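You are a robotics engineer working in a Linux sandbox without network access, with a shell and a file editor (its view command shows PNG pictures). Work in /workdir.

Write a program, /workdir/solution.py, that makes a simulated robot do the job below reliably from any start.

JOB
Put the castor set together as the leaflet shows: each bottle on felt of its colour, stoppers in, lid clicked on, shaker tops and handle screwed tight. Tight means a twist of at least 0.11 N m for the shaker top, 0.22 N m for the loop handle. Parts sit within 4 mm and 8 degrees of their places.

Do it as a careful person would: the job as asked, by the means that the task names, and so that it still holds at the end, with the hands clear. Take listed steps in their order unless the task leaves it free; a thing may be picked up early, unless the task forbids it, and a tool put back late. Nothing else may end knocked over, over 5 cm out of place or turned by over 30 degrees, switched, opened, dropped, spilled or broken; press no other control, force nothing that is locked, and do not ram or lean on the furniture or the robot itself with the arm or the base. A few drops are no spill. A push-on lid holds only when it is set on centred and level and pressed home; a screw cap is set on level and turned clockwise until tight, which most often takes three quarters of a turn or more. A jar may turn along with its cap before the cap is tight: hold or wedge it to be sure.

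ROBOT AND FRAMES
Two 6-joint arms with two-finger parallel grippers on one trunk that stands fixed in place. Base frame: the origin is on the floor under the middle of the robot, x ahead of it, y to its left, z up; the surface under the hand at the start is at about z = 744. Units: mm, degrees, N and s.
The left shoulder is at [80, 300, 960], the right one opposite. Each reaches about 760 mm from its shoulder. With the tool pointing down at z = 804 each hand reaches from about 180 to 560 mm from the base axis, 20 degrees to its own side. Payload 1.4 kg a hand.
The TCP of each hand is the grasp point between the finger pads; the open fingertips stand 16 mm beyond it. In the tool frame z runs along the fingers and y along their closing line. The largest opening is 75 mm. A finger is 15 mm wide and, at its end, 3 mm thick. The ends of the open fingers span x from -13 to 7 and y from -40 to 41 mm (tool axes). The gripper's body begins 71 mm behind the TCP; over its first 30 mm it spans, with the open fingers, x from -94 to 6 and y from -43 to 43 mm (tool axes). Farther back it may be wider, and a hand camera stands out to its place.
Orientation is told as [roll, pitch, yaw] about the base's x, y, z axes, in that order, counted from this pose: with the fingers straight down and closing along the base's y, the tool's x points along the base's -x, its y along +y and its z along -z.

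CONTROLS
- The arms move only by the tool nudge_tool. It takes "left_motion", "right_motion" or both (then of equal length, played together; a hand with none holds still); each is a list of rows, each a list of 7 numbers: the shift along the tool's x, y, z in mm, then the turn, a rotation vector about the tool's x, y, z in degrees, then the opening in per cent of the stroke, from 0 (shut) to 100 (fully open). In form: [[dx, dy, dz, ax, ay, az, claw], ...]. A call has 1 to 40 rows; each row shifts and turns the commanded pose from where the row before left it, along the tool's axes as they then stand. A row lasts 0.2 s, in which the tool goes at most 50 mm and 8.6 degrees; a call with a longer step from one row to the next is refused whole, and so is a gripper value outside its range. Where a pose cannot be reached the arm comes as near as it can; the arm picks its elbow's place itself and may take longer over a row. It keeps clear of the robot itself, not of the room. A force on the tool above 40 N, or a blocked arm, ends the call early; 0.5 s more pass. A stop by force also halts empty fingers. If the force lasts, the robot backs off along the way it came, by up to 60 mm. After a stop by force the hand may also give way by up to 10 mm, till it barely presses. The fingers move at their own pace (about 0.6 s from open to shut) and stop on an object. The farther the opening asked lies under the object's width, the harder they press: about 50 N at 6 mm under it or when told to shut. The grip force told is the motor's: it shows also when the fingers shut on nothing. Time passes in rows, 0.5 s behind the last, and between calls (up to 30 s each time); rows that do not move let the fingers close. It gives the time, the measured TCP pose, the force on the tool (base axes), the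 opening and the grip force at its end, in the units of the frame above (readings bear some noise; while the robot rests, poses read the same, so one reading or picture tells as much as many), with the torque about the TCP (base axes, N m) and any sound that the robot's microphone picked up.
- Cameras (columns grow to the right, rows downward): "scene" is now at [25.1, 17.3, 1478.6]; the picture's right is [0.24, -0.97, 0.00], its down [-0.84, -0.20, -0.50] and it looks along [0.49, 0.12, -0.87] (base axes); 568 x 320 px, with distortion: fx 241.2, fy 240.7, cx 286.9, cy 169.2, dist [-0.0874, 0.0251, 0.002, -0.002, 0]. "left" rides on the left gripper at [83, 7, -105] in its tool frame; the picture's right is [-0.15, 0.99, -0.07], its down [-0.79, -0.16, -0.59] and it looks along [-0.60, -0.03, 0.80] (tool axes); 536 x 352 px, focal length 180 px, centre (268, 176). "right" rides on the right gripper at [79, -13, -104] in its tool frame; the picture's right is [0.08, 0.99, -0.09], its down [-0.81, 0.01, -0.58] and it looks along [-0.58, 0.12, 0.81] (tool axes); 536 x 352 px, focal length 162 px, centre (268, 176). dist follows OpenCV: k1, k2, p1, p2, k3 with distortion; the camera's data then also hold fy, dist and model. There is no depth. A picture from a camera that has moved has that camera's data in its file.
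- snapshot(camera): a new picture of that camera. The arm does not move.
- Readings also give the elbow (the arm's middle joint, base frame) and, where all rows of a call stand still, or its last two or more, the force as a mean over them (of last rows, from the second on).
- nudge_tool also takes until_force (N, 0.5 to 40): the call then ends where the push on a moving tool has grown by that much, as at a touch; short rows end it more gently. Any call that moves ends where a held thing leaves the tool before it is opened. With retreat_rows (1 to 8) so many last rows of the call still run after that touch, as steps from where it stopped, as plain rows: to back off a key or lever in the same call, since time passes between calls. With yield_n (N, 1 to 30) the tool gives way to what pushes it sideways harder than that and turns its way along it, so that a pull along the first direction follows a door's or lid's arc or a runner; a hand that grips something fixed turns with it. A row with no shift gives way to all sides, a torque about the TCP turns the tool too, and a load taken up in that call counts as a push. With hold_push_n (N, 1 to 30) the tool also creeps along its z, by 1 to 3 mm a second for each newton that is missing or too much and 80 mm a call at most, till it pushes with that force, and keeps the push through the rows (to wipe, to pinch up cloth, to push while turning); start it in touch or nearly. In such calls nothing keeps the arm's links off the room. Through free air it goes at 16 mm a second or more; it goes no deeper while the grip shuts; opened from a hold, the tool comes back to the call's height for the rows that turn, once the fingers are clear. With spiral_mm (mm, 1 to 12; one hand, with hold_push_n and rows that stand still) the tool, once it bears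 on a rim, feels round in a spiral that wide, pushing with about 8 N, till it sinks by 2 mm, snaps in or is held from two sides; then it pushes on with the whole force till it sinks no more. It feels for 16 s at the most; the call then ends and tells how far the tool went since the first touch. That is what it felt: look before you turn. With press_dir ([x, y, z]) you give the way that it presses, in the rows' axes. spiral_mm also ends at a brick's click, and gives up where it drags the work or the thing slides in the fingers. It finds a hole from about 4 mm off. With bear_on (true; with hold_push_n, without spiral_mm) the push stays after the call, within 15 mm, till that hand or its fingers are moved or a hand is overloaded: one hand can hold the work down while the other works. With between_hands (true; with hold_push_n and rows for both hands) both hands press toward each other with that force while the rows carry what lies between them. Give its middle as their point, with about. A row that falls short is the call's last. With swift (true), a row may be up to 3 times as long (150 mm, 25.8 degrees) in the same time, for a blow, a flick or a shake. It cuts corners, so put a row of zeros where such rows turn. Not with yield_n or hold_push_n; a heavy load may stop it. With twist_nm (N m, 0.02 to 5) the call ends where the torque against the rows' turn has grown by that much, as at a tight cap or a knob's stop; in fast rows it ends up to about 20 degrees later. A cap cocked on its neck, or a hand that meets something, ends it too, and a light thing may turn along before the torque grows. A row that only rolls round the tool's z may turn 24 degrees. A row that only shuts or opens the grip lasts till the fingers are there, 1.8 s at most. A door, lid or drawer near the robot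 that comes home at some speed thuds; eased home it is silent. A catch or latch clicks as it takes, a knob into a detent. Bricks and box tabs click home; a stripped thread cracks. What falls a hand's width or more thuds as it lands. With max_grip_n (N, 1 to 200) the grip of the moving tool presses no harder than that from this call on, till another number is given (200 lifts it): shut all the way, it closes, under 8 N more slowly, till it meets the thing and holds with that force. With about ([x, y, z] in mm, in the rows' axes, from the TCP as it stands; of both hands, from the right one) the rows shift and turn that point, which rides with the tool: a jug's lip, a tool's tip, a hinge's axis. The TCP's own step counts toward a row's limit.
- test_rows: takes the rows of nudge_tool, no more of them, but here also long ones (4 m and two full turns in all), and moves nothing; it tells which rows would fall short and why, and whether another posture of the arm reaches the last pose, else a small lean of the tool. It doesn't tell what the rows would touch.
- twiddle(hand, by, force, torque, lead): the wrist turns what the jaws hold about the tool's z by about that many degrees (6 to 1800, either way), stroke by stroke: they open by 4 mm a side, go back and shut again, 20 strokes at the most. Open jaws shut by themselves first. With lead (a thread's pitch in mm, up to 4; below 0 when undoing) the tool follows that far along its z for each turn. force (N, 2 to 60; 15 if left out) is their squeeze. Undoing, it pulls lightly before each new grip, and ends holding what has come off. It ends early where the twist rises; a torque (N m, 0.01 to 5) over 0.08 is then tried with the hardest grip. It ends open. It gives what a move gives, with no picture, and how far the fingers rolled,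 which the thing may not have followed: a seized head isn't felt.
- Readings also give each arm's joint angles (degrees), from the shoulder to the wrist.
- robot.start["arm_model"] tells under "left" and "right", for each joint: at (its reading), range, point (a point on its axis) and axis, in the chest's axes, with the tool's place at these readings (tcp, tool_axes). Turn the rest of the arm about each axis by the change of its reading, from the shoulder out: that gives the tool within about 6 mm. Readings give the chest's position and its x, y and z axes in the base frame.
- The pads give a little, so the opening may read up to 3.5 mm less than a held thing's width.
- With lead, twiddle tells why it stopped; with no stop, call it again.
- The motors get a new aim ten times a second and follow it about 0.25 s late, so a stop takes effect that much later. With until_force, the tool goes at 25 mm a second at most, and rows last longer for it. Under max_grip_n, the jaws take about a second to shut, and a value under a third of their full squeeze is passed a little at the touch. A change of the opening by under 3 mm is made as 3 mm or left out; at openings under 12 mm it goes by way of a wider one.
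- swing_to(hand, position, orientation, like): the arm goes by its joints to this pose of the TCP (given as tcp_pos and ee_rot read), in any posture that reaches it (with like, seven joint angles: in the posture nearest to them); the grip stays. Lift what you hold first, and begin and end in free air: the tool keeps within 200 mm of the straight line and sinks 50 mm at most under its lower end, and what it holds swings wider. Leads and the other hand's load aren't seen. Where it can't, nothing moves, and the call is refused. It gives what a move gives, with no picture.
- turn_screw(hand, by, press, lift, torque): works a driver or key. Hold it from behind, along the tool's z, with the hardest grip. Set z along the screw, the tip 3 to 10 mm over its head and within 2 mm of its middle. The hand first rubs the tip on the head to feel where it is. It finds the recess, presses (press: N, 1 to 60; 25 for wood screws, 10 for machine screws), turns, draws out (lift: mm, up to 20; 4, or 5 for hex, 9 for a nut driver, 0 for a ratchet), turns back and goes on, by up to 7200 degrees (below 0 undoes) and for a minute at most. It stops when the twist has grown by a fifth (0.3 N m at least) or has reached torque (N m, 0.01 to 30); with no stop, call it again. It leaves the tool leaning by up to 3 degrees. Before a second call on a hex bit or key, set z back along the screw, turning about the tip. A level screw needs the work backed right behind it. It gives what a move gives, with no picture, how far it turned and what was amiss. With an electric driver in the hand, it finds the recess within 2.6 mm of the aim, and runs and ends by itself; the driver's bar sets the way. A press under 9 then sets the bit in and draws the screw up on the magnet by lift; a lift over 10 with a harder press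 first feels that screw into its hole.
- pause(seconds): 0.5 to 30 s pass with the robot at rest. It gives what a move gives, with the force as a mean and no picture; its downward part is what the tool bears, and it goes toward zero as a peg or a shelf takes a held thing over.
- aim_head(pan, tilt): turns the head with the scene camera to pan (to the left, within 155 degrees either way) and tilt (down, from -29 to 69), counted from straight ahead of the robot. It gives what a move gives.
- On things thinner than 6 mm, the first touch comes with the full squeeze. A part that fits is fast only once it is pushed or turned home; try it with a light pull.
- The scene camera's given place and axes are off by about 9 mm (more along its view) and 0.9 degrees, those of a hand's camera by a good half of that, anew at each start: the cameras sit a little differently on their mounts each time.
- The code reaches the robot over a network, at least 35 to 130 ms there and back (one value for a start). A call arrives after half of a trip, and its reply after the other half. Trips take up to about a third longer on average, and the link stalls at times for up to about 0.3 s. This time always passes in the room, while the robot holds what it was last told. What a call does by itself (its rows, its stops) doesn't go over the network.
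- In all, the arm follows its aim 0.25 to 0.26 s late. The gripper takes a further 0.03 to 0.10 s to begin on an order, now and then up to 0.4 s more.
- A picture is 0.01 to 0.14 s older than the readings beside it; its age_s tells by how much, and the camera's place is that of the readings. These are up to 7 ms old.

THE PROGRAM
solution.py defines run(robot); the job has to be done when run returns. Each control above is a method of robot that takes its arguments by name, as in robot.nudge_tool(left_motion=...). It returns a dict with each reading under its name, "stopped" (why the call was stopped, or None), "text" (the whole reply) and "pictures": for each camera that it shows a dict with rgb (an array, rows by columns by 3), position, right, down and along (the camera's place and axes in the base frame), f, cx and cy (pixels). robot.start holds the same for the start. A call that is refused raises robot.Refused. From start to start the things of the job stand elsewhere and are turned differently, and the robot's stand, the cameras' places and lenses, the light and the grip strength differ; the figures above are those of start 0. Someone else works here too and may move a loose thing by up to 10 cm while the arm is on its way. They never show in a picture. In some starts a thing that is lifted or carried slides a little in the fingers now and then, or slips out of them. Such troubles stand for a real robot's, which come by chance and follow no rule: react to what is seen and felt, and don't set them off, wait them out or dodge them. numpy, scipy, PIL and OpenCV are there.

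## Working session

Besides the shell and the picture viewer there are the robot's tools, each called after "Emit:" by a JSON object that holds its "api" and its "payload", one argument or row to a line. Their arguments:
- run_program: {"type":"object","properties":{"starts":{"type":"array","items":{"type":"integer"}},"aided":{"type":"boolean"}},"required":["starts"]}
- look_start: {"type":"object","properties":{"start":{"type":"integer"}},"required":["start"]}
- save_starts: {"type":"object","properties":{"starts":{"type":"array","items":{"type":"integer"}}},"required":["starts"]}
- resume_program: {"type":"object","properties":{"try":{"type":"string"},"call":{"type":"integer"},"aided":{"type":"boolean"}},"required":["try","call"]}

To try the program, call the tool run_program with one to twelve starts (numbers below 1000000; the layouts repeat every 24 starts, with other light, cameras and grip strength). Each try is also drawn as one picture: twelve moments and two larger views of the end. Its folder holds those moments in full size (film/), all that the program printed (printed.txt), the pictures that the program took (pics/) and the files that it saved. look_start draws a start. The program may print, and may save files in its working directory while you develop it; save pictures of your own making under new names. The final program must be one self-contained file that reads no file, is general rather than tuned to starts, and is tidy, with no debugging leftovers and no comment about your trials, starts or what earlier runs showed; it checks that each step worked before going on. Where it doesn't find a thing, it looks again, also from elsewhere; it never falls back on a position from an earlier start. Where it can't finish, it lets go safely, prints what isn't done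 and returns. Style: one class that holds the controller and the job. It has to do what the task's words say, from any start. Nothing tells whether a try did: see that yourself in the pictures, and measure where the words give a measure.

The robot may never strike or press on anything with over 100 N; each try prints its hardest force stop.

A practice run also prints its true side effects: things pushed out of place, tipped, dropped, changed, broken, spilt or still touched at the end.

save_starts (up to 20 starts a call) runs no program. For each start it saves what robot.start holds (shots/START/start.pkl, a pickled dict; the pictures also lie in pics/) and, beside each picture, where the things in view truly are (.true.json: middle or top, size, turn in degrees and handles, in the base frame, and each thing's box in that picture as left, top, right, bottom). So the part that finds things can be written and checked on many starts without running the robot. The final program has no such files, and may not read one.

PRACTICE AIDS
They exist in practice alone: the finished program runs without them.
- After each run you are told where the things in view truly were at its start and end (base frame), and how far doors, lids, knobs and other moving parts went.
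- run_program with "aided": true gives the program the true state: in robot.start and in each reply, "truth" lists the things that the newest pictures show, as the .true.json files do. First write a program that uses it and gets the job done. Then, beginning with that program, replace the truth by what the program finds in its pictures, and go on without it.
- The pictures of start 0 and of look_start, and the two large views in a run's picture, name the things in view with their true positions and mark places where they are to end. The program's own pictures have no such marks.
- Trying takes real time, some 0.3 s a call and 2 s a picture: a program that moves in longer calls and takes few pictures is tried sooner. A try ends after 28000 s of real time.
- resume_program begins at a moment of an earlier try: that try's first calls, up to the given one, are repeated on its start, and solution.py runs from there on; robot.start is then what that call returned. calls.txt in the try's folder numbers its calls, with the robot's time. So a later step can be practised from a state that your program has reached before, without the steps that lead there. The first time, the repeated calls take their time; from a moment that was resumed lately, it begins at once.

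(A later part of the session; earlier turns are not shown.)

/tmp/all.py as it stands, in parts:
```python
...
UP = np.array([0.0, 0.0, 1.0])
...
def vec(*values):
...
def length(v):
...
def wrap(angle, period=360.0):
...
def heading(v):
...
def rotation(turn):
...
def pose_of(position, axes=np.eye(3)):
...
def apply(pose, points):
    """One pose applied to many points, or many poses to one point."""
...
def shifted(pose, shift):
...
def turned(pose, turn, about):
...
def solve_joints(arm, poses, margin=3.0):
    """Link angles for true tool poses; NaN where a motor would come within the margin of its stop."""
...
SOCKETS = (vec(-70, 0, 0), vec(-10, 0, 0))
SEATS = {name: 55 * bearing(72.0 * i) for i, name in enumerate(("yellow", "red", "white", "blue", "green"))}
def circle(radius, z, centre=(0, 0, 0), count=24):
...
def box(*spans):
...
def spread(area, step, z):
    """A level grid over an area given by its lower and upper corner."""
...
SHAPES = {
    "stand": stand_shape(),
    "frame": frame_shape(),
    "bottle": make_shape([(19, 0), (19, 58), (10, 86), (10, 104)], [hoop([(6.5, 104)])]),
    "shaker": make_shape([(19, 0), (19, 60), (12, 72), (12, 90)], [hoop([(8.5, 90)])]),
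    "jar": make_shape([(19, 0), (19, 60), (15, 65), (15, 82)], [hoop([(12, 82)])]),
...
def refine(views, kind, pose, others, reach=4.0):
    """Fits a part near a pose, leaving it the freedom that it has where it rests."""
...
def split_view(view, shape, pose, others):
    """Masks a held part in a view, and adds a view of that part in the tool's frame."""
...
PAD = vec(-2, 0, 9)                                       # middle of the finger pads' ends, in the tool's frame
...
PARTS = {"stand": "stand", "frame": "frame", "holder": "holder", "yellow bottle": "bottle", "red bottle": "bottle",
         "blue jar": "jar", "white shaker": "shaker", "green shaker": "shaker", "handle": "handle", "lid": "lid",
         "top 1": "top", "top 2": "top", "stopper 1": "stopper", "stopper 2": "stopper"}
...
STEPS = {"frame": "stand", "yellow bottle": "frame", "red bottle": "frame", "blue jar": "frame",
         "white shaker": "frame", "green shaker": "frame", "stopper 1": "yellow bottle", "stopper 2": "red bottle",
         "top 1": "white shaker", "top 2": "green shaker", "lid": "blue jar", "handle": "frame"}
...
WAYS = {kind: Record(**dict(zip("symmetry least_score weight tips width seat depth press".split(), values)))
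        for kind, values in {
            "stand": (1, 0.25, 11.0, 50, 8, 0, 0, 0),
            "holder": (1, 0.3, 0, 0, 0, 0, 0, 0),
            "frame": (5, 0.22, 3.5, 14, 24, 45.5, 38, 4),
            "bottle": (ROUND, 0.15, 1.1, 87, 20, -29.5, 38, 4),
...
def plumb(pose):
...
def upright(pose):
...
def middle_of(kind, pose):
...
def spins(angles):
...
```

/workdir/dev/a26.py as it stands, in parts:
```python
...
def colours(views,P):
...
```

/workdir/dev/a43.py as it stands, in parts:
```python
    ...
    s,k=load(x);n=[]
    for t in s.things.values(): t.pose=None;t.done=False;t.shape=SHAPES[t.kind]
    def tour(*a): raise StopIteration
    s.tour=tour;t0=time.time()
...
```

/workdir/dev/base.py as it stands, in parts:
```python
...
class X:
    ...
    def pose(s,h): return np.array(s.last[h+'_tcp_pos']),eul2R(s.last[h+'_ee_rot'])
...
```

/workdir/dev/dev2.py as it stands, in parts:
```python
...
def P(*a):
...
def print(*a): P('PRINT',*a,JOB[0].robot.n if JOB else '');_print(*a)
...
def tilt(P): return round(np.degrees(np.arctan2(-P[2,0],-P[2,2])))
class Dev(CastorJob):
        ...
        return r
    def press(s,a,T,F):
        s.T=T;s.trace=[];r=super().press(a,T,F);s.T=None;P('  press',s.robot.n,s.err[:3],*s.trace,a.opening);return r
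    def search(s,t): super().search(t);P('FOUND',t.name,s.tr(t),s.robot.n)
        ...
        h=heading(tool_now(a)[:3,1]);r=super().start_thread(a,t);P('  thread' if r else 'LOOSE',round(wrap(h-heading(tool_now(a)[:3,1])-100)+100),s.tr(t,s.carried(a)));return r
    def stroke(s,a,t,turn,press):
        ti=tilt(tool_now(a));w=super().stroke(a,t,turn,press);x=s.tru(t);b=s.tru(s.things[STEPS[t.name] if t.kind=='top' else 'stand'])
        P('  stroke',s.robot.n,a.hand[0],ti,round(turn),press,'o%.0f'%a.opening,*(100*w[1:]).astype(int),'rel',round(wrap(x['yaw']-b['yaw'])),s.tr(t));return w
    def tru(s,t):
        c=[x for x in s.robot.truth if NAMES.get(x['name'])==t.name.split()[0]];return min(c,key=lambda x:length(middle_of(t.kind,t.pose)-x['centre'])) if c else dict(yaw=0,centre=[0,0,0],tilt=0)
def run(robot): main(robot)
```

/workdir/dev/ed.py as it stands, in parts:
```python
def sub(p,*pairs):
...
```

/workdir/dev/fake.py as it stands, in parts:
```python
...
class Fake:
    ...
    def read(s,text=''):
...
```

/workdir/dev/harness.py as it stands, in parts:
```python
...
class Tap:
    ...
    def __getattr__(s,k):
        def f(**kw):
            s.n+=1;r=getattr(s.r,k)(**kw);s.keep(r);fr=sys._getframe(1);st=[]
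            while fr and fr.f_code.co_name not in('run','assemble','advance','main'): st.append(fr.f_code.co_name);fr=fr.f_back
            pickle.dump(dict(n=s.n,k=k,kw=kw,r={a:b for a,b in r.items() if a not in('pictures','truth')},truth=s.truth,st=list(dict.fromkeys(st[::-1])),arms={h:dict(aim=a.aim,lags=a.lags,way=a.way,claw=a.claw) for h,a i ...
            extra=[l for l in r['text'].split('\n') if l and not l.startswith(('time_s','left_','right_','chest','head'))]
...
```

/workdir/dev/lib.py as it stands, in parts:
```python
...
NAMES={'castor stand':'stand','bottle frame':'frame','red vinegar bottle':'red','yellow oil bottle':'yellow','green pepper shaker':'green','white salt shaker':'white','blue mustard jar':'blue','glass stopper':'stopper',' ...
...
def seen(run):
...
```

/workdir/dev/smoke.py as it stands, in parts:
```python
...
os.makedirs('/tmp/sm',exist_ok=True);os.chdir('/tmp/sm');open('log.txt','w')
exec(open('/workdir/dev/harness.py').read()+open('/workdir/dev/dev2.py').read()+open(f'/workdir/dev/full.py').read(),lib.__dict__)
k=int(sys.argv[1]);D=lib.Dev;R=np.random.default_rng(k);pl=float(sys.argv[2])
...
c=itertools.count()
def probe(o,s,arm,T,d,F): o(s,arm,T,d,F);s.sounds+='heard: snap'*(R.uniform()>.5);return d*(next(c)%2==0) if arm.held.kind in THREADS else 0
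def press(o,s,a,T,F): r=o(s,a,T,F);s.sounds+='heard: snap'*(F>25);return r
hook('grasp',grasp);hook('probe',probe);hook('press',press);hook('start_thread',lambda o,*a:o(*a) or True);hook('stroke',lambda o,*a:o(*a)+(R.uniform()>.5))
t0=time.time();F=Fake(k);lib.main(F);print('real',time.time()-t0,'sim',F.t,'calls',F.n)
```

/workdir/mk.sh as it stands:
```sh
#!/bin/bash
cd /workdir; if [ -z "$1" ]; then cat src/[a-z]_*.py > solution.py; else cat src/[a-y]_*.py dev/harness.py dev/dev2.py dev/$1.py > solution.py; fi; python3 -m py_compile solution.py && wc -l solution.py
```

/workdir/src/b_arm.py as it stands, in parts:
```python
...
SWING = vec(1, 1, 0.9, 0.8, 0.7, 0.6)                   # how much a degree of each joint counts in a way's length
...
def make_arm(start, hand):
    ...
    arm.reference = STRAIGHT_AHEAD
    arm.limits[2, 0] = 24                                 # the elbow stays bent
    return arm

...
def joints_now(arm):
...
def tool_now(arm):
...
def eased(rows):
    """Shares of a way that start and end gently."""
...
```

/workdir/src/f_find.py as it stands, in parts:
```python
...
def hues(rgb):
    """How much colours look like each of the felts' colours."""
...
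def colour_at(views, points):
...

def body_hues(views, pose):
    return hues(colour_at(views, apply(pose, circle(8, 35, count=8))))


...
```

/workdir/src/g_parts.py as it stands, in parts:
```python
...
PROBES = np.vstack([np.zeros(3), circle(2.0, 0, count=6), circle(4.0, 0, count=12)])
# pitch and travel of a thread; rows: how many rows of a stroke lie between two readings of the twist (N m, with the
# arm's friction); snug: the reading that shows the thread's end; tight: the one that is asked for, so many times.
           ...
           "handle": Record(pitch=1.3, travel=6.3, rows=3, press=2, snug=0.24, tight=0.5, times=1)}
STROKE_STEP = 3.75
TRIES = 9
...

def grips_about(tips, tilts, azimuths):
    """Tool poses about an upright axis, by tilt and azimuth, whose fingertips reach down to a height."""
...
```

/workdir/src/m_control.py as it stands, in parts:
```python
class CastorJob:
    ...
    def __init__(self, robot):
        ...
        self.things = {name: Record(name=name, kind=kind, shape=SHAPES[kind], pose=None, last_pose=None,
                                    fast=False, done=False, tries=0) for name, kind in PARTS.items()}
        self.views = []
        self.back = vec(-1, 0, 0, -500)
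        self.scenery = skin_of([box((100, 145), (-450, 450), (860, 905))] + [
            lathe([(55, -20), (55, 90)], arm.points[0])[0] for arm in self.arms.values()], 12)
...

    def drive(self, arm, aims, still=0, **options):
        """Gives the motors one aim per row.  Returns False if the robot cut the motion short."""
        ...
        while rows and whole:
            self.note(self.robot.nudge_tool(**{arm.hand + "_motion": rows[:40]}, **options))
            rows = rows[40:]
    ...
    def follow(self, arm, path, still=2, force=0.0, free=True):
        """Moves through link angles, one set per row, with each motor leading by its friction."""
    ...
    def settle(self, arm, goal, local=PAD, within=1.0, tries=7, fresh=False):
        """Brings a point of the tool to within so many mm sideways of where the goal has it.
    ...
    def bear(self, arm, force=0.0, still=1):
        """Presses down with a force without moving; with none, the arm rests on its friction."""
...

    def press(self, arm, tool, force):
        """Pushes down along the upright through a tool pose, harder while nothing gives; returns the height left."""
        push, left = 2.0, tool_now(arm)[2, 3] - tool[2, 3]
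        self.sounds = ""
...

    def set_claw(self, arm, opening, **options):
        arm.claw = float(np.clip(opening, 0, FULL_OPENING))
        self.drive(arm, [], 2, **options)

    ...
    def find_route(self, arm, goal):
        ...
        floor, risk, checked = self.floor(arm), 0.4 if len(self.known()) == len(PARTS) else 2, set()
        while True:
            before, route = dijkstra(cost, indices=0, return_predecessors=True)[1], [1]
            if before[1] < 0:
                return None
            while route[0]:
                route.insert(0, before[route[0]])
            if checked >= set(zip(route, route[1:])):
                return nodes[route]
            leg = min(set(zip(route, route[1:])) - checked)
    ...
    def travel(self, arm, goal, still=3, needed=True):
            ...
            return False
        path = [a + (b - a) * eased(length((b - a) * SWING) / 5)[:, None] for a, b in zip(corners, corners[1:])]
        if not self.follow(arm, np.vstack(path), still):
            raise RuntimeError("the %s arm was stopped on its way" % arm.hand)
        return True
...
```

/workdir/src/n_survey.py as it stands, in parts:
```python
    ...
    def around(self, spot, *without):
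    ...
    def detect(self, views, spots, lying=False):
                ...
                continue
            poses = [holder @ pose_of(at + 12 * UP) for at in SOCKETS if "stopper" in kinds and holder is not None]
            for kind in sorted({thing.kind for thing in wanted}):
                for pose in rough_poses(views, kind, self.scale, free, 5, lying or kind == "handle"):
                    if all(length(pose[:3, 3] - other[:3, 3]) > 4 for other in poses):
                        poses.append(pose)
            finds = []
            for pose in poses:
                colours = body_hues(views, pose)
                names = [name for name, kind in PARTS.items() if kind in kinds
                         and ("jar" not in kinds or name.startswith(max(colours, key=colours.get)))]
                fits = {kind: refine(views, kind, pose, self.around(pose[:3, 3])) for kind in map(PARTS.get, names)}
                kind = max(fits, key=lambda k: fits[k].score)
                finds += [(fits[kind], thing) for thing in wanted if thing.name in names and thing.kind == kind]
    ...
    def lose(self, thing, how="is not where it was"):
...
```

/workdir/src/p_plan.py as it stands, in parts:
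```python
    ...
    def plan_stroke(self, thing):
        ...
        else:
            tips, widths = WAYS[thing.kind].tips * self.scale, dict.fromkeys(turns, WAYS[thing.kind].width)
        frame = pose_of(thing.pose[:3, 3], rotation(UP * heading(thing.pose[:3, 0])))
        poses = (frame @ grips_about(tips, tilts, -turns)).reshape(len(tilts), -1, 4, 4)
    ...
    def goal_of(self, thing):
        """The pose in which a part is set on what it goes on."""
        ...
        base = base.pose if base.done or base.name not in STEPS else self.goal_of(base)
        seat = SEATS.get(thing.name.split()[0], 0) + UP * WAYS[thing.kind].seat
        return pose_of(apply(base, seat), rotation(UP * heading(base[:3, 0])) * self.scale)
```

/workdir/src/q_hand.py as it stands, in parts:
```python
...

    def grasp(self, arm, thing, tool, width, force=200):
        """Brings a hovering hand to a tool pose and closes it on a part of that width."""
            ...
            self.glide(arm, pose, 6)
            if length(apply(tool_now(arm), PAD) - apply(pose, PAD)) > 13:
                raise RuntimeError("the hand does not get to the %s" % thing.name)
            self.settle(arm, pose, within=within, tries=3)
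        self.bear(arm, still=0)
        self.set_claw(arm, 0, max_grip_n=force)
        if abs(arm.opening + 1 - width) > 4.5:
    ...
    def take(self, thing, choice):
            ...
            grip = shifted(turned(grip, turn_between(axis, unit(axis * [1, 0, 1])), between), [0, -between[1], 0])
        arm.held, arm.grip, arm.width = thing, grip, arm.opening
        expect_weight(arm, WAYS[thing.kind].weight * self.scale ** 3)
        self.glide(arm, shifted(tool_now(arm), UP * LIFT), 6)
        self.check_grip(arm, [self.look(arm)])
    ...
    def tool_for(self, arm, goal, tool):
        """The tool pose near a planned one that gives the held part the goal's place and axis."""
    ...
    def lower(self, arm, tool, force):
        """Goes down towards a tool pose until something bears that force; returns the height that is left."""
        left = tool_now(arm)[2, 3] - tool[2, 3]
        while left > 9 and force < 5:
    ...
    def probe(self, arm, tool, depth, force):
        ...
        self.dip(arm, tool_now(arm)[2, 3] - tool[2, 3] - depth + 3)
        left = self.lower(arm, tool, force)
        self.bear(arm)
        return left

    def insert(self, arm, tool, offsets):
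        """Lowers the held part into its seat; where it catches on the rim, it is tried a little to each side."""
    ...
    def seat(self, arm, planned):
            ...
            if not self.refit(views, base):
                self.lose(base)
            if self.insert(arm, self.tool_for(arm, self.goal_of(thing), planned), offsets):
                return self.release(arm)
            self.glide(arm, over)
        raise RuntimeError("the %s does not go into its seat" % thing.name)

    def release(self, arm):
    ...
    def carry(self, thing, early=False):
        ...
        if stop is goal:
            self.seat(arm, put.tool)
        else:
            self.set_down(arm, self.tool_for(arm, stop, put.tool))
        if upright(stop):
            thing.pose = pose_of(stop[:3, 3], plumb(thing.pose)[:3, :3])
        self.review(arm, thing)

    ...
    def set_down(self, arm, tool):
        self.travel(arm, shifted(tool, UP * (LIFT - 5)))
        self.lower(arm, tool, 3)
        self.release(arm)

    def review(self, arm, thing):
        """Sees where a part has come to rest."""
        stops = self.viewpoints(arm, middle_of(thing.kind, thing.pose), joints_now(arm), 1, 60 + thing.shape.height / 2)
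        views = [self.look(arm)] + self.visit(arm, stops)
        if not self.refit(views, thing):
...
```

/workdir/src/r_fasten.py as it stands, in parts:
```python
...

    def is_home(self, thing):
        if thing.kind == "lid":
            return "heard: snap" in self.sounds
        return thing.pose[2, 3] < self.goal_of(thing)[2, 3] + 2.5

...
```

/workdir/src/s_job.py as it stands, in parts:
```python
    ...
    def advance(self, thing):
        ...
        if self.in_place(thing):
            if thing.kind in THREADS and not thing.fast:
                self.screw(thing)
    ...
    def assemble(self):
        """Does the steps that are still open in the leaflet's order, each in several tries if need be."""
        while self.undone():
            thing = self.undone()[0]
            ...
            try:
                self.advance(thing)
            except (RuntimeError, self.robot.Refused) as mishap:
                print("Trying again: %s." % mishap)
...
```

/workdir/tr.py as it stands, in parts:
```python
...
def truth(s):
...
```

```bash
cd /workdir/dev && export OPENBLAS_NUM_THREADS=1 && cat > a46.py <<'E'
from lib import *
import re
E=[]
for run in sorted(glob.glob('/workdir/runs/032_*')):
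    run=run.split('/')[-1];V=seen(run);ns=sorted(V)
    L=open(f'/workdir/runs/{run}/log.txt').read().split('\n')
    for i,l in enumerate(L):
        m=re.match(r'  fit (\d+) (\w+ (bottle|shaker|jar)) 3',l)
        if not m or not V[int(m[1])].held: continue
        j=ns.index(int(m[1]));vs=[V[n] for n in ns[j-2:j+1]];v=vs[-1];b=m[2]
        T={n:Record(name=n,kind=PARTS[n],shape=SHAPES[PARTS[n]],pose=p) for n,p in v.poses.items() if p is not None and n!=v.held}
        ar=lambda n:[t for t in T.values() if t.name!=n and length(t.pose[:2,3]-T[n].pose[:2,3])<190]
        for w in vs: split_view(w,SHAPES[PARTS[v.held]],w.tool@w.grip,[])
        def et(n,P): mm=middle_of(PARTS[n],P);return min((mm-x['centre'] for x in v.truth if NAMES.get(x['name'])==n.split()[0]),key=length)
        h=et(v.held,v.tool@v.grip);A=et(b,refine(vs,PARTS[b],T[b].pose,ar(b),8).pose)
        seat=SEATS[b.split()[0]]
        B=et(b,refine(vs,'stand',T['stand'].pose,ar('stand'),8).pose@pose_of(seat+16*UP));C=et(b,refine(vs,'frame',T['frame'].pose,ar('frame'),8).pose@pose_of(seat-29.5*UP));D=et(b,T['frame'].pose@pose_of(seat-29.5*UP))
        E.append([A-h,B-h,C-h,D-h,(A+B)/2-h,(A+C)/2-h,(A+D)/2-h]);print(run[4:],v.held,*[x.round(1) for x in E[-1][:4]])
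print(np.sqrt(np.mean(np.array(E)**2,0)),np.mean(E,0))
E
python3 a46.py
```

```text
start15 stopper 1 [-0.8 -0.7 -0. ] [ 49.6 -83.2   0.1] [-1.9 -0.8  2. ] [0.8 0.2 1. ]
start15 stopper 2 [ 0.9  0.3 -1.2] [96.7 21.5 -1.2] [1.9 0.2 0.5] [1.6 0.8 0.7]
start15 top 1 [ 1.5 -0.2 -2.2] [11.3 96.2 -3. ] [ 1.8 -0.5 -0.8] [ 1.4  0.3 -0. ]
start15 top 2 [ 0.8  0.1 -2.4] [-62.9 -71.2  -2.5] [ 1.1 -1.3  0.1] [0.9 0.4 0.3]
start15 lid [-2.2  2.3  0.5] [-92.   36.7  -0.3] [-1.7  3.2  2.4] [-2.7  0.4  2. ]
start16 stopper 1 [ 0.9  0.8 -1.2] [  16.  -112.7    0.1] [ 0.4 -0.3  1.9] [ 0.6 -1.   0.7]
start3 stopper 1 [ 2.1  0.9 -4. ] [  51.6 -100.7   -3.9] [ 0.2  0.8 -1.2] [ 0.6  0.8 -1. ]
start3 stopper 2 [ 1.7 -0.7 -1.3] [114.9  13.8  -1. ] [ 2.  -1.2  1. ] [ 2.1 -0.5  0.4]
start3 top 1 [ 0.8  0.2 -1. ] [ 24.4 111.4  -1.6] [ 2.1 -0.4  1.1] [ 1.8 -0.2  0.8]
start3 top 2 [ 0.6  1.5 -2.3] [-81.6 -77.5  -1.4] [-0.6  0.4  0.3] [-0.4  0.8  0.6]
start3 lid [ 0.2 -0.2 -0.7] [-98.   57.7   1.3] [ 0.1 -0.   2.1] [0.8 0.5 1.8]
start5 stopper 1 [-0.8  0.2 -1.1] [-95.5 -55.4  -1.1] [ 0.2 -0.5  0.4] [-1.   0.7  1.2]
start5 stopper 2 [ 0.7 -0.1 -0.1] [  23.4 -109.5    0.5] [0.4 1.2 2.9] [-1.5  1.2  2.8]
start5 top 1 [ 1.2  0.2 -1.4] [113.4 -12.9  -1.7] [ 1.7 -0.   0.2] [ 0.4 -0.6  0.5]
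start5 top 2 [ 1.1  0.5 -2.8] [-82.   78.9   0.6] [ 1.3 -0.7  0.3] [0.6 0.9 0.2]
start9 stopper 1 [-0.8  0.3 -0.6] [ 46.2 -96.3  -0.3] [-1.1  0.4  2.4] [0.8 0.8 0.4]
start9 stopper 2 [-0.7  0.5 -0.9] [106.1  17.3  -0.7] [-0.4  0.5  0.8] [-0.6  1.3  0.1]
start9 top 1 [ 0.6  0.3 -3.2] [ 20.5 105.9  -3. ] [ 0.8 -0.2 -1.1] [ 0.1  0.3 -2. ]
[[ 1.16  0.79  1.84]
 [74.68 78.2   1.73]
 [ 1.31  1.    1.46]
 [ 1.24  0.72  1.19]
 [37.54 39.06  1.7 ]
 [ 1.17  0.83  1.17]
 [ 1.1   0.62  1.12]] [[  0.44   0.35  -1.44]
 [  9.   -10.    -1.07]
 [  0.45   0.05   0.85]
 [  0.35   0.39   0.57]
 [  4.72  -4.83  -1.26]
 [  0.45   0.2   -0.3 ]
 [  0.39   0.37  -0.43]]
```

```bash
cd /workdir && grep -l "truly" -r runs/032_start3 --include=*.txt; python3 - <<'E'
import sys;sys.path.insert(0,'dev');from ed import *
cut('p_plan.py','        seat = SEATS.get(thing.name.split()[0], 0) + UP',None)
open('src/p_plan.py','a').write('''        yaw = heading(self.things["stand"].pose[:3, 0])   # the felts tell which of the frame's like rings is meant
        axes = rotation(UP * (yaw + wrap(heading(base[:3, 0]) - yaw, 72))) * self.scale
        return pose_of(base[:3, 3] + axes @ (SEATS.get(thing.name.split()[0], 0) + UP * WAYS[thing.kind].seat), axes)

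''')
sub('m_control.py','box((100, 145), (-450, 450), (860, 905))','box((100, 178), (-520, 520), (790, 895))')
sub('b_arm.py','''    arm.limits[2, 0] = 24                                 # the elbow stays bent
''','''    arm.limits[0, 1] = 80                                 # the arm stays clear of the head's mast
    arm.limits[2, 0] = 24                                 # the elbow stays bent
''')
sub('m_control.py','''        path = [a + (b - a) * eased(length((b - a) * SWING) / 5)[:, None] for a, b in zip(corners, corners[1:])]
        if not self.follow(arm, np.vstack(path), still):
''','''        path = np.vstack([a + (b - a) * eased(length((b - a) * SWING) / 5)[:, None] for a, b in zip(corners, corners[1:])])
        if not self.follow(arm, path, still):
            self.follow(arm, path[length(path - joints_now(arm)).argmin()::-1][:4])
''')
sub('n_survey.py','''                names = [name for name, kind in PARTS.items() if kind in kinds
                         and ("jar" not in kinds or name.startswith(max(colours, key=colours.get)))]
                fits = {kind: refine(views, kind, pose, self.around(pose[:3, 3])) for kind in map(PARTS.get, names)}
''','''                names = [name for name, kind in PARTS.items() if kind in kinds
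                         and ("jar" not in kinds or colours[name.split()[0]] > max(colours.values()) - 0.25)]
                fits = {kind: refine(views, kind, pose, self.around(pose[:3, 3])) for kind in set(map(PARTS.get, names))}
''','''            poses = [holder @ pose_of(at + 12 * UP) for at in SOCKETS if "stopper" in kinds and holder is not None]
''','''            poses = [holder @ pose_of(side * at + 12 * UP) for at in SOCKETS for side in (1, -1)
                     if "stopper" in kinds and holder is not None]
''','''            finds = []
''','''            if "holder" in kinds:                         # only its sockets tell which way round it stands
                poses = [pose @ spin for pose in poses[:3] for spin in spins(vec(0, 180))]
            finds = []
''')
sub('q_hand.py','''    def grasp(self, arm, thing, tool, width, force=200):''','''    def grasp(self, arm, thing, tool, width):''',
'''            if length(apply(tool_now(arm), PAD) - apply(pose, PAD)) > 13:
                raise RuntimeError("the hand does not get to the %s" % thing.name)
            self.settle(arm, pose, within=within, tries=3)
''','''            if (length(apply(tool_now(arm), PAD) - apply(pose, PAD)) > 16
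                    or length(self.settle(arm, pose, within=within, tries=4)[:3]) > 3 * within):
                raise RuntimeError("the hand does not get to the %s" % thing.name)
''','self.set_claw(arm, 0, max_grip_n=force)','self.set_claw(arm, 0)',
'''        left = self.lower(arm, tool, force)
        self.bear(arm)
''','''        left = self.lower(arm, tool, min(force, 9))
        if force > 9 and left < depth - 2.5:
            left = self.press(arm, tool, force, 9)
        self.bear(arm)
''','''                self.lose(base)
''','''                self.lose(base)
            if STEPS.get(base.name) == "frame":           # a bottle's ring tells its place as well as the pictures do
                base.pose[:3, 3] = (base.pose + self.goal_of(base))[:3, 3] / 2
''','''            self.seat(arm, put.tool)
        else:
            self.set_down(arm, self.tool_for(arm, stop, put.tool))
        if upright(stop):
            thing.pose = pose_of(stop[:3, 3], plumb(thing.pose)[:3, :3])
''','''            self.seat(arm, put.tool)
        else:
            self.set_down(arm, self.tool_for(arm, stop, put.tool))
''','''                return self.release(arm)
''','''                self.release(arm)
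                thing.pose = pose_of(self.goal_of(thing)[:3, 3], plumb(thing.pose)[:3, :3])
                return
''','''        self.lower(arm, tool, 3)
        self.release(arm)
''','''        self.lower(arm, tool, 3)
        thing = arm.held
        self.release(arm)
        thing.pose[2, 3] = (tool @ arm.grip)[2, 3]
        if upright(thing.pose):
            thing.pose = plumb(thing.pose)
''')
sub('m_control.py','def press(self, arm, tool, force):','def press(self, arm, tool, force, push=2.0):','push, left = 2.0, tool_now(arm)[2, 3] - tool[2, 3]','left = tool_now(arm)[2, 3] - tool[2, 3]',
'''    def set_claw(self, arm, opening, **options):''','''    def set_claw(self, arm, opening):''','self.drive(arm, [], 2, **options)','self.drive(arm, [], 2)','def drive(self, arm, aims, still=0, **options):','def drive(self, arm, aims, still=0):','rows[:40]}, **options))','rows[:40]}))')
E
grep -n "sounds" src/*.py
```

```text
src/m_control.py:8:        self.sounds = ""
src/m_control.py:22:        self.sounds += reading["text"]
src/m_control.py:130:        self.sounds = ""
src/m_control.py:131:        while push < force + 3 and left > -7 and "heard: snap" not in self.sounds:
src/r_fasten.py:64:            return "heard: snap" in self.sounds
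```

```bash
cd /workdir && python3 - <<'E'
import sys;sys.path.insert(0,'dev');from ed import *
sub('n_survey.py','''("jar" not in kinds or colours[name.split()[0]] > max(colours.values()) - 0.25)]''','''("jar" not in kinds or name.startswith(colour))]''',
'''                colours = body_hues(views, pose)
                names = [name for name, kind in PARTS.items() if kind in kinds
                         and (''','''                colour = body_colour(views, pose)
                names = [name for name, kind in PARTS.items()
                         if kind in kinds and (''')
sub('f_find.py','''def body_hues(views, pose):
    return hues(colour_at(views, apply(pose, circle(8, 35, count=8))))
''','''def body_colour(views, pose):
    """Which bottle this is.  White takes on the light's cast and the blue is pale, so these two get a lead."""
    likeness = hues(colour_at(views, apply(pose, circle(8, 35, count=8))))
    return max(likeness, key=lambda name: likeness[name] + 0.22 * (name in ("white", "blue")))
''')
sub('m_control.py','''        self.sounds = ""
        while push''','''        while push''')
sub('q_hand.py','''        arm.held, arm.grip, arm.width = thing, grip, arm.opening
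''','''        arm.held, arm.grip, arm.width = thing, grip, arm.opening
        self.sounds, thing.twists = "", [IDLE_TWIST] * 4
''')
sub('m_control.py','fast=False, done=False, tries=0)','fast=False, done=False, tries=0, twists=[IDLE_TWIST] * 4)',' for name, kind in PARTS.items()}','\n                       for name, kind in PARTS.items()}')
cut('g_parts.py','# pitch and travel of a thread','STROKE_STEP')
sub('g_parts.py','STROKE_STEP = 3.75','''# pitch and travel of a thread; rows: how many rows of a stroke lie between two readings of the twist; press: the push
# (N) while turning; tight: the twist (N m, with a margin) that is asked for, as the mean of so many readings.
THREADS = {"top": Record(pitch=1.7, travel=5.3, rows=6, press=15, tight=0.165, readings=4),
           "handle": Record(pitch=1.3, travel=6.3, rows=3, press=2, tight=0.36, readings=1)}
IDLE_TWIST = 0.1                                          # what the arm's friction adds to a reading of the twist
STROKE_STEP = 3.75''')
cut('r_fasten.py','    def stroke(','    def is_home')
sub('r_fasten.py','    def is_home','''    def stroke(self, arm, thing, turn):
        """Turns a gripped part clockwise.  Pressing down, harder as it tightens, keeps a shaker from turning along."""
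        thread, poses = THREADS[thing.kind], self.arc(arm, thing, turn)
        path = [q for q in solve_joints(arm, poses[1:], -3) if not np.isnan(q[0])]
        self.bear(arm, thread.press)
        while path and not self.is_home(thing):
            snug = net_twists(thing) > 0.1
            rows = thread.rows // 2 if snug[-2:].any() else thread.rows
            if not self.follow(arm, path[:rows], 1, thread.press * min(1 + snug.sum() / 20, 1.4), False):
                break
            path = path[rows:]
            thing.twists.append(self.reading[arm.hand + "_wrist_torque"][2])
        turn = wrap(heading(poses[0, :3, 1]) - heading(tool_now(arm)[:3, 1]) - turn / 2) + turn / 2
        thing.pose = shifted(turned(thing.pose, -UP * turn, thing.pose[:3, 3]), -UP * thread.pitch * self.scale * turn / 360)

    def screw(self, thing):
        """Turns a part stroke by stroke until it is tight."""
        thread, seat = THREADS[thing.kind], self.goal_of(thing)[:3, 3]
        for _ in range(int(8 * thread.travel / thread.pitch)):
            thing.pose[:3, 3] = np.clip(thing.pose[:3, 3], seat - UP * thread.travel * self.scale, seat)
            plan = self.regrip(thing)
            self.stroke(plan.arm, thing, plan.turn)
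            self.release(plan.arm)
            if self.is_home(thing):
                return
        raise RuntimeError("the %s does not get tight" % thing.name)

    def is_home''','''    def is_home(self, thing):
''','''    def is_home(self, thing):
        if thing.kind in THREADS:
            return net_twists(thing)[-THREADS[thing.kind].readings:].mean() > THREADS[thing.kind].tight
''')
sub('g_parts.py','def grips_about(','''def net_twists(thing):
    """The twists that were read while a part was turned, less what they read while it ran freely."""
    twists = np.array(thing.twists)
    return twists - np.median(twists[twists < 2 * IDLE_TWIST])


def grips_about(''')
sub('p_plan.py','''        else:
            tips, widths = WAYS[thing.kind].tips * self.scale, dict''','''        else:                                             # a top now has free air under its rim
            tips, widths = -2 if thing.kind == "top" else WAYS[thing.kind].tips * self.scale, dict''')
sub('s_job.py','''            if thing.kind in THREADS and not thing.fast:''','''            if thing.kind in THREADS and not self.is_home(thing):''')
cut('s_job.py','        while self.undone():','            try:\n                self.advance')
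sub('s_job.py','            try:\n                self.advance','''        while True:
            thing = next((thing for thing in self.undone() if thing.tries < TRIES
                          and (thing.kind == "frame" or self.things[STEPS[thing.name]].done)), None)
            if thing is None:
                return
            thing.tries += 1
            try:
                self.advance''')
# dev
sub('/workdir/dev/dev2.py','''    def stroke(s,a,t,turn,press):
        ti=tilt(tool_now(a));w=super().stroke(a,t,turn,press);''','''    def stroke(s,a,t,turn):
        ti=tilt(tool_now(a));n=len(t.twists);super().stroke(a,t,turn);w=np.array(t.twists[n-1:]);''',"round(turn),press,'o","round(turn),'o",
'def run(robot)','''    def withdraw(s):
        super().withdraw()
        if s.robot.truth: P('VERDICT',verdict(s.robot.truth))
def verdict(T):
    g=lambda n:[x for x in T if NAMES.get(x['name'])==n];st=g('stand')[0];c=np.array(st['centre']);k=(g('frame')[0]['centre'][2]-c[2])/18;k=st.get('size',[180*k])[0]/180;o=[]
    for n,p,h in(('yellow','stopper',59),('red','stopper',59),('white','top',46.8),('green','top',46.8),('blue','lid',47.3)):
        b=np.array(g(n)[0]['centre']);x=min(g(p),key=lambda x:length(b-x['centre']));d=x['centre']-b
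        o.append('%s %.0f %.0f/%.0f'%(n[0],length((b-c-rotation(UP*(st['yaw']+54))@SEATS[n]*k)[:2]),length(d[:2]),d[2]-h*k))
    d=g('handle')[0]['centre']-c;return '; '.join(o)+' handle %.0f/%.0f tilt %d'%(length(d[:2]),d[2]-102*k,max(x.get('tilt',0) for x in T if x['name'] in NAMES))
def run(robot)''')
sub('/workdir/dev/harness.py',"s.n+=1;r=getattr","t0=time.time();cpu=time.process_time();s.n+=1;r=getattr","dict(n=s.n,k=k,","dict(n=s.n,k=k,t0=t0,t1=time.time(),cpu=cpu,")
s=open('dev/smoke.py').read().replace("lambda o,*a:o(*a)+(R.uniform()>.5)","lambda o,s,a,t,u:(o(s,a,t,u),t.twists.extend([.6]*4*int(R.uniform()>.5)))");open('dev/smoke.py','w').write(s)
E
./mk.sh full; cd dev; export OPENBLAS_NUM_THREADS=1; python3 smoke.py 4 0.03 2>&1 | tail -5 & python3 a43.py 033_start5 033_start16; wait
```

```text
2093 solution.py
Giving up: the frame could not be put in its place.
Not done: frame, yellow bottle, red bottle, blue jar, white shaker, green shaker, stopper 1, stopper 2, top 1, top 2, lid, handle.
real 1.4049057960510254 sim 28.39999999999995 calls 11
033_start5 66 []
033_start16 67 ['NONE stopper 2']
```

```bash
cd /workdir && cat dev/ed.py; sed -n 38,66p src/s_job.py; tail -14 src/p_plan.py; grep -n "def " src/r_fasten.py; sed -n 5,18p src/g_parts.py
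```

```text
def sub(p,*pairs):
    p='/workdir/src/'+p if '/' not in p else p
    s=open(p).read()
    for a,b in zip(pairs[::2],pairs[1::2]):
        assert a in s,a
        s=s.replace(a,b)
    open(p,'w').write(s)
def cut(f,a,b):
    s=open('/workdir/src/'+f).read();i=s.index(a);return s[i:s.index(b,i)] if b else s[i:]
    def assemble(self):
        """Does the steps that are still open in the leaflet's order, each in several tries if need be."""
        while self.undone():
            thing = self.undone()[0]
            thing.tries += 1
            if thing.tries > TRIES:
                raise RuntimeError("the %s could not be put in its place" % thing.name)
        while True:
            thing = next((thing for thing in self.undone() if thing.tries < TRIES
                          and (thing.kind == "frame" or self.things[STEPS[thing.name]].done)), None)
            if thing is None:
                return
            thing.tries += 1
            try:
                self.advance(thing)
            except (RuntimeError, self.robot.Refused) as mishap:
                print("Trying again: %s." % mishap)
                for arm in self.arms.values():
                    self.get_clear(arm)

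    def undone(self):
        return [self.things[name] for name in STEPS if not self.things[name].done]

    def check_set(self):
        """Looks the whole set over; a part that is not seen in its place is open again."""
        views = self.views_about(self.things["stand"].pose[:3, 3])
        self.refit(views, self.things["stand"], lately=False)
        for thing in map(self.things.get, STEPS):
            self.refit(views, thing, lately=False)
            raise RuntimeError("no grip fastens the %s" % thing.name)
        return max(plans, key=lambda plan: plan.merit)

    def goal_of(self, thing):
        """The pose in which a part is set on what it goes on."""
        base = self.things[STEPS[thing.name]]
        base = base.pose if base.done or base.name not in STEPS else self.goal_of(base)
        seat = SEATS.get(thing.name.split()[0], 0) + UP * WAYS[thing.kind].seat
        return pose_of(apply(base, seat), rotation(UP * heading(base[:3, 0])) * self.scale)

        yaw = heading(self.things["stand"].pose[:3, 0])   # the felts tell which of the frame's like rings is meant
        axes = rotation(UP * (yaw + wrap(heading(base[:3, 0]) - yaw, 72))) * self.scale
        return pose_of(base[:3, 3] + axes @ (SEATS.get(thing.name.split()[0], 0) + UP * WAYS[thing.kind].seat), axes)

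3:    def arc(self, arm, thing, turn):
7:    def start_thread(self, arm, thing):
25:    def regrip(self, thing):
32:    def stroke(self, arm, thing, turn, press):
49:    def screw(self, thing):
62:    def stroke(self, arm, thing, turn):
77:    def screw(self, thing):
89:    def is_home(self, thing):
96:    def push_home(self, thing):
LIFT = 25.0
PROBES = np.vstack([np.zeros(3), circle(2.0, 0, count=6), circle(4.0, 0, count=12)])
# pitch and travel of a thread; rows: how many rows of a stroke lie between two readings of the twist (N m, with the
# arm's friction); snug: the reading that shows the thread's end; tight: the one that is asked for, so many times.
THREADS = {"top": Record(pitch=1.7, travel=5.3, rows=6, press=15, snug=0.18, tight=0.25, times=4),
           "handle": Record(pitch=1.3, travel=6.3, rows=3, press=2, snug=0.24, tight=0.5, times=1)}
# pitch and travel of a thread; rows: how many rows of a stroke lie between two readings of the twist; press: the push
# (N) while turning; tight: the twist (N m, with a margin) that is asked for, as the mean of so many readings.
THREADS = {"top": Record(pitch=1.7, travel=5.3, rows=6, press=15, tight=0.165, readings=4),
           "handle": Record(pitch=1.3, travel=6.3, rows=3, press=2, tight=0.36, readings=1)}
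IDLE_TWIST = 0.1                                          # what the arm's friction adds to a reading of the twist
STROKE_STEP = 3.75
TRIES = 9
ROUND = 24                                                # a round part is tried in so many turns
```

```bash
cd /workdir && cat >> dev/ed.py <<'E'
def rep(f,a,b,new=''):
    p='/workdir/src/'+f;s=open(p).read();i=s.index(a);j=s.index(b,i+1) if b else len(s);open(p,'w').write(s[:i]+new+s[j:])
E
python3 - <<'E'
import sys;sys.path.insert(0,'dev');from ed import *
rep('p_plan.py','        seat = SEATS.get(thing.name.split()[0], 0) + UP','        yaw = heading')
rep('g_parts.py','# pitch and travel of a thread','# pitch and travel of a thread')
rep('r_fasten.py','    def stroke(','    def stroke(')
rep('s_job.py','        while self.undone():','        while True')
E
./mk.sh full; cd dev; export OPENBLAS_NUM_THREADS=1; python3 smoke.py 4 0.03 2>&1 | tail -5 & python3 a44.py 033_start16 holder stopper | head -11 | cut -c1-100; wait
```

```text
2051 solution.py
    left = self.press(arm, tool, force, 9)
  File "/workdir/dev/smoke.py", line 12, in <lambda>
    def hook(n,f): o=getattr(D,n);setattr(D,n,lambda *a,**k:f(o,*a,**k))
                                                            ~^^^^^^^^^^
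TypeError: press() takes 5 positional arguments but 6 were given
holder [579. -88. 749.] 67 2347 [-2.8  2.8  0.6] stopper holder 1  [121.  85.  48.]
holder [579. -89. 749.] 46 2246 [-2.6  2.4  0.4] stopper holder 1  [126.  89.  53.]
holder [575. -67. 749.] 47 2306 [-1.1 -0.   0.7] stopper holder 22  [121.  88.  50.]
holder [575. -68. 749.] 36 2364 [-0.9 -1.1  0.6] stopper holder 21  [121.  88.  50.]
holder [563.  -3. 749.] 44 2404 [-1.3  0.6  0.6] stopper holder 86  [112.  80.  50.]
holder [563.  -5. 749.] 22 2465 [-0.8 -1.   0.6] stopper holder 85  [114.  81.  50.]
stopper [563. -15. 770.] 3 796 [-1.9 -1.4 -0.8] stopper holder 75  [80. 51. 39.]
stopper [ 590. -163.  769.] -1 876 [-3.6 -0.4 -2.1] glass stopper 27  [79. 51. 38.]
stopper [577. -80. 772.] 3 1004 [ 0.3 -2.2  1. ] stopper holder 9  [116.  83.  47.]
stopper [577. -96. 770.] -1 1134 [-4.   2.7 -1. ] stopper holder 7  [98.  65.5 41. ]
stopper [587. 291. 753.] 7 941 [-4.  4. -4.] mustard lid 7  [74. 52. 45.]
```

```bash
cd /workdir/dev && export OPENBLAS_NUM_THREADS=1 && cat > t.py <<'E'
from lib import *
for k in range(40):
    T=truth(k);z=T[0]['foot_top_z'][0];H=[t for t in T if 'holder' in t['name']]
    for t in T:
        if t['name'] in NAMES and 'handle' not in t['name'] and (t['foot_top_z'][0]>z+2 or t['tilt']>3):
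            print(k,t['name'],t['centre'],t['foot_top_z'][0]-z,t['tilt'],H and (rotation(-UP*H[0]['yaw'])@(np.array(t['centre'])-H[0]['centre'])).round())
for k in range(16):
    A,B=truth(k),truth(k+24);print(k,[(NAMES[a['name']],int(d)) for a in A if a['name'] in NAMES for d in[min([length(np.array(a['centre'][:2])-b['centre'][:2]) for b in B if b['name']==a['name']] or [0])] if d>3],end='; ')
E
python3 t.py
```

```text
16 glass stopper [564.0, -153.0, 768.0] 13.0 0 [ 60. -26.  22.]
19 glass stopper [525.0, -190.0, 781.0] 12.0 0 [-29. -27.  20.]
21 glass stopper [443.0, -471.0, 768.0] 13.0 0 [ 91. -11.  22.]
22 glass stopper [541.0, -14.0, 774.0] 12.0 0 [-92. -18.  22.]
0 []; 1 []; 2 []; 3 []; 4 []; 5 []; 6 []; 7 []; 8 []; 9 []; 10 []; 11 []; 12 []; 13 []; 14 []; 15 []; 
```

```bash
cd /workdir && python3 - <<'E'
import sys;sys.path.insert(0,'dev');from ed import *
rep('n_survey.py','            if "holder" in kinds:','            finds = []')
rep('n_survey.py','            poses = [holder @ pose_of(side','            for kind in sorted','''            if "stopper" in kinds and holder is not None and not lying:
                free = np.vstack([free, apply(holder, spread(((-99, -30), (99, 30)), 3, 12))])
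            poses = []
''')
sub('n_survey.py','self.scale, free, 5, lying','self.scale, free, 6, lying')
sub('/workdir/dev/dev2.py','def press(s,a,T,F):','def press(s,a,T,F,*k):','super().press(a,T,F)','super().press(a,T,F,*k)')
sub('/workdir/dev/smoke.py','def press(o,s,a,T,F): r=o(s,a,T,F)','def press(o,s,a,T,F,*k): r=o(s,a,T,F,*k)')
E
./mk.sh full; cd dev; export OPENBLAS_NUM_THREADS=1; python3 smoke.py 4 0.03 2>&1 | tail -5 & python3 a43.py 033_start16 22; wait
```

```text
2050 solution.py
033_start16 71 []
The castor set is assembled.
real 130.36921882629395 sim 1332.5000000001194 calls 639Traceback (most recent call last):
  File "/workdir/dev/a43.py", line 17, in <module>
    try: s.take_stock()
         ~~~~~~~~~~~~^^
  File "/tmp/all.py", line 1380, in take_stock
    stand, views = self.things["stand"], self.views
                   ~~~~~~~~~~~^^^^^^^^^
KeyError: 'stand'
```

```bash
cd /workdir/dev && python3 - <<'E'
from ed import *
sub('/workdir/dev/a43.py',"    for t in s.things.values(): t.pose=None;t.done=False;t.shape=SHAPES[t.kind]\n","    s.things={n:Record(name=n,kind=c,shape=SHAPES[c],pose=None,done=False) for n,c in PARTS.items()}\n")
E
```

```text
(no output)
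```

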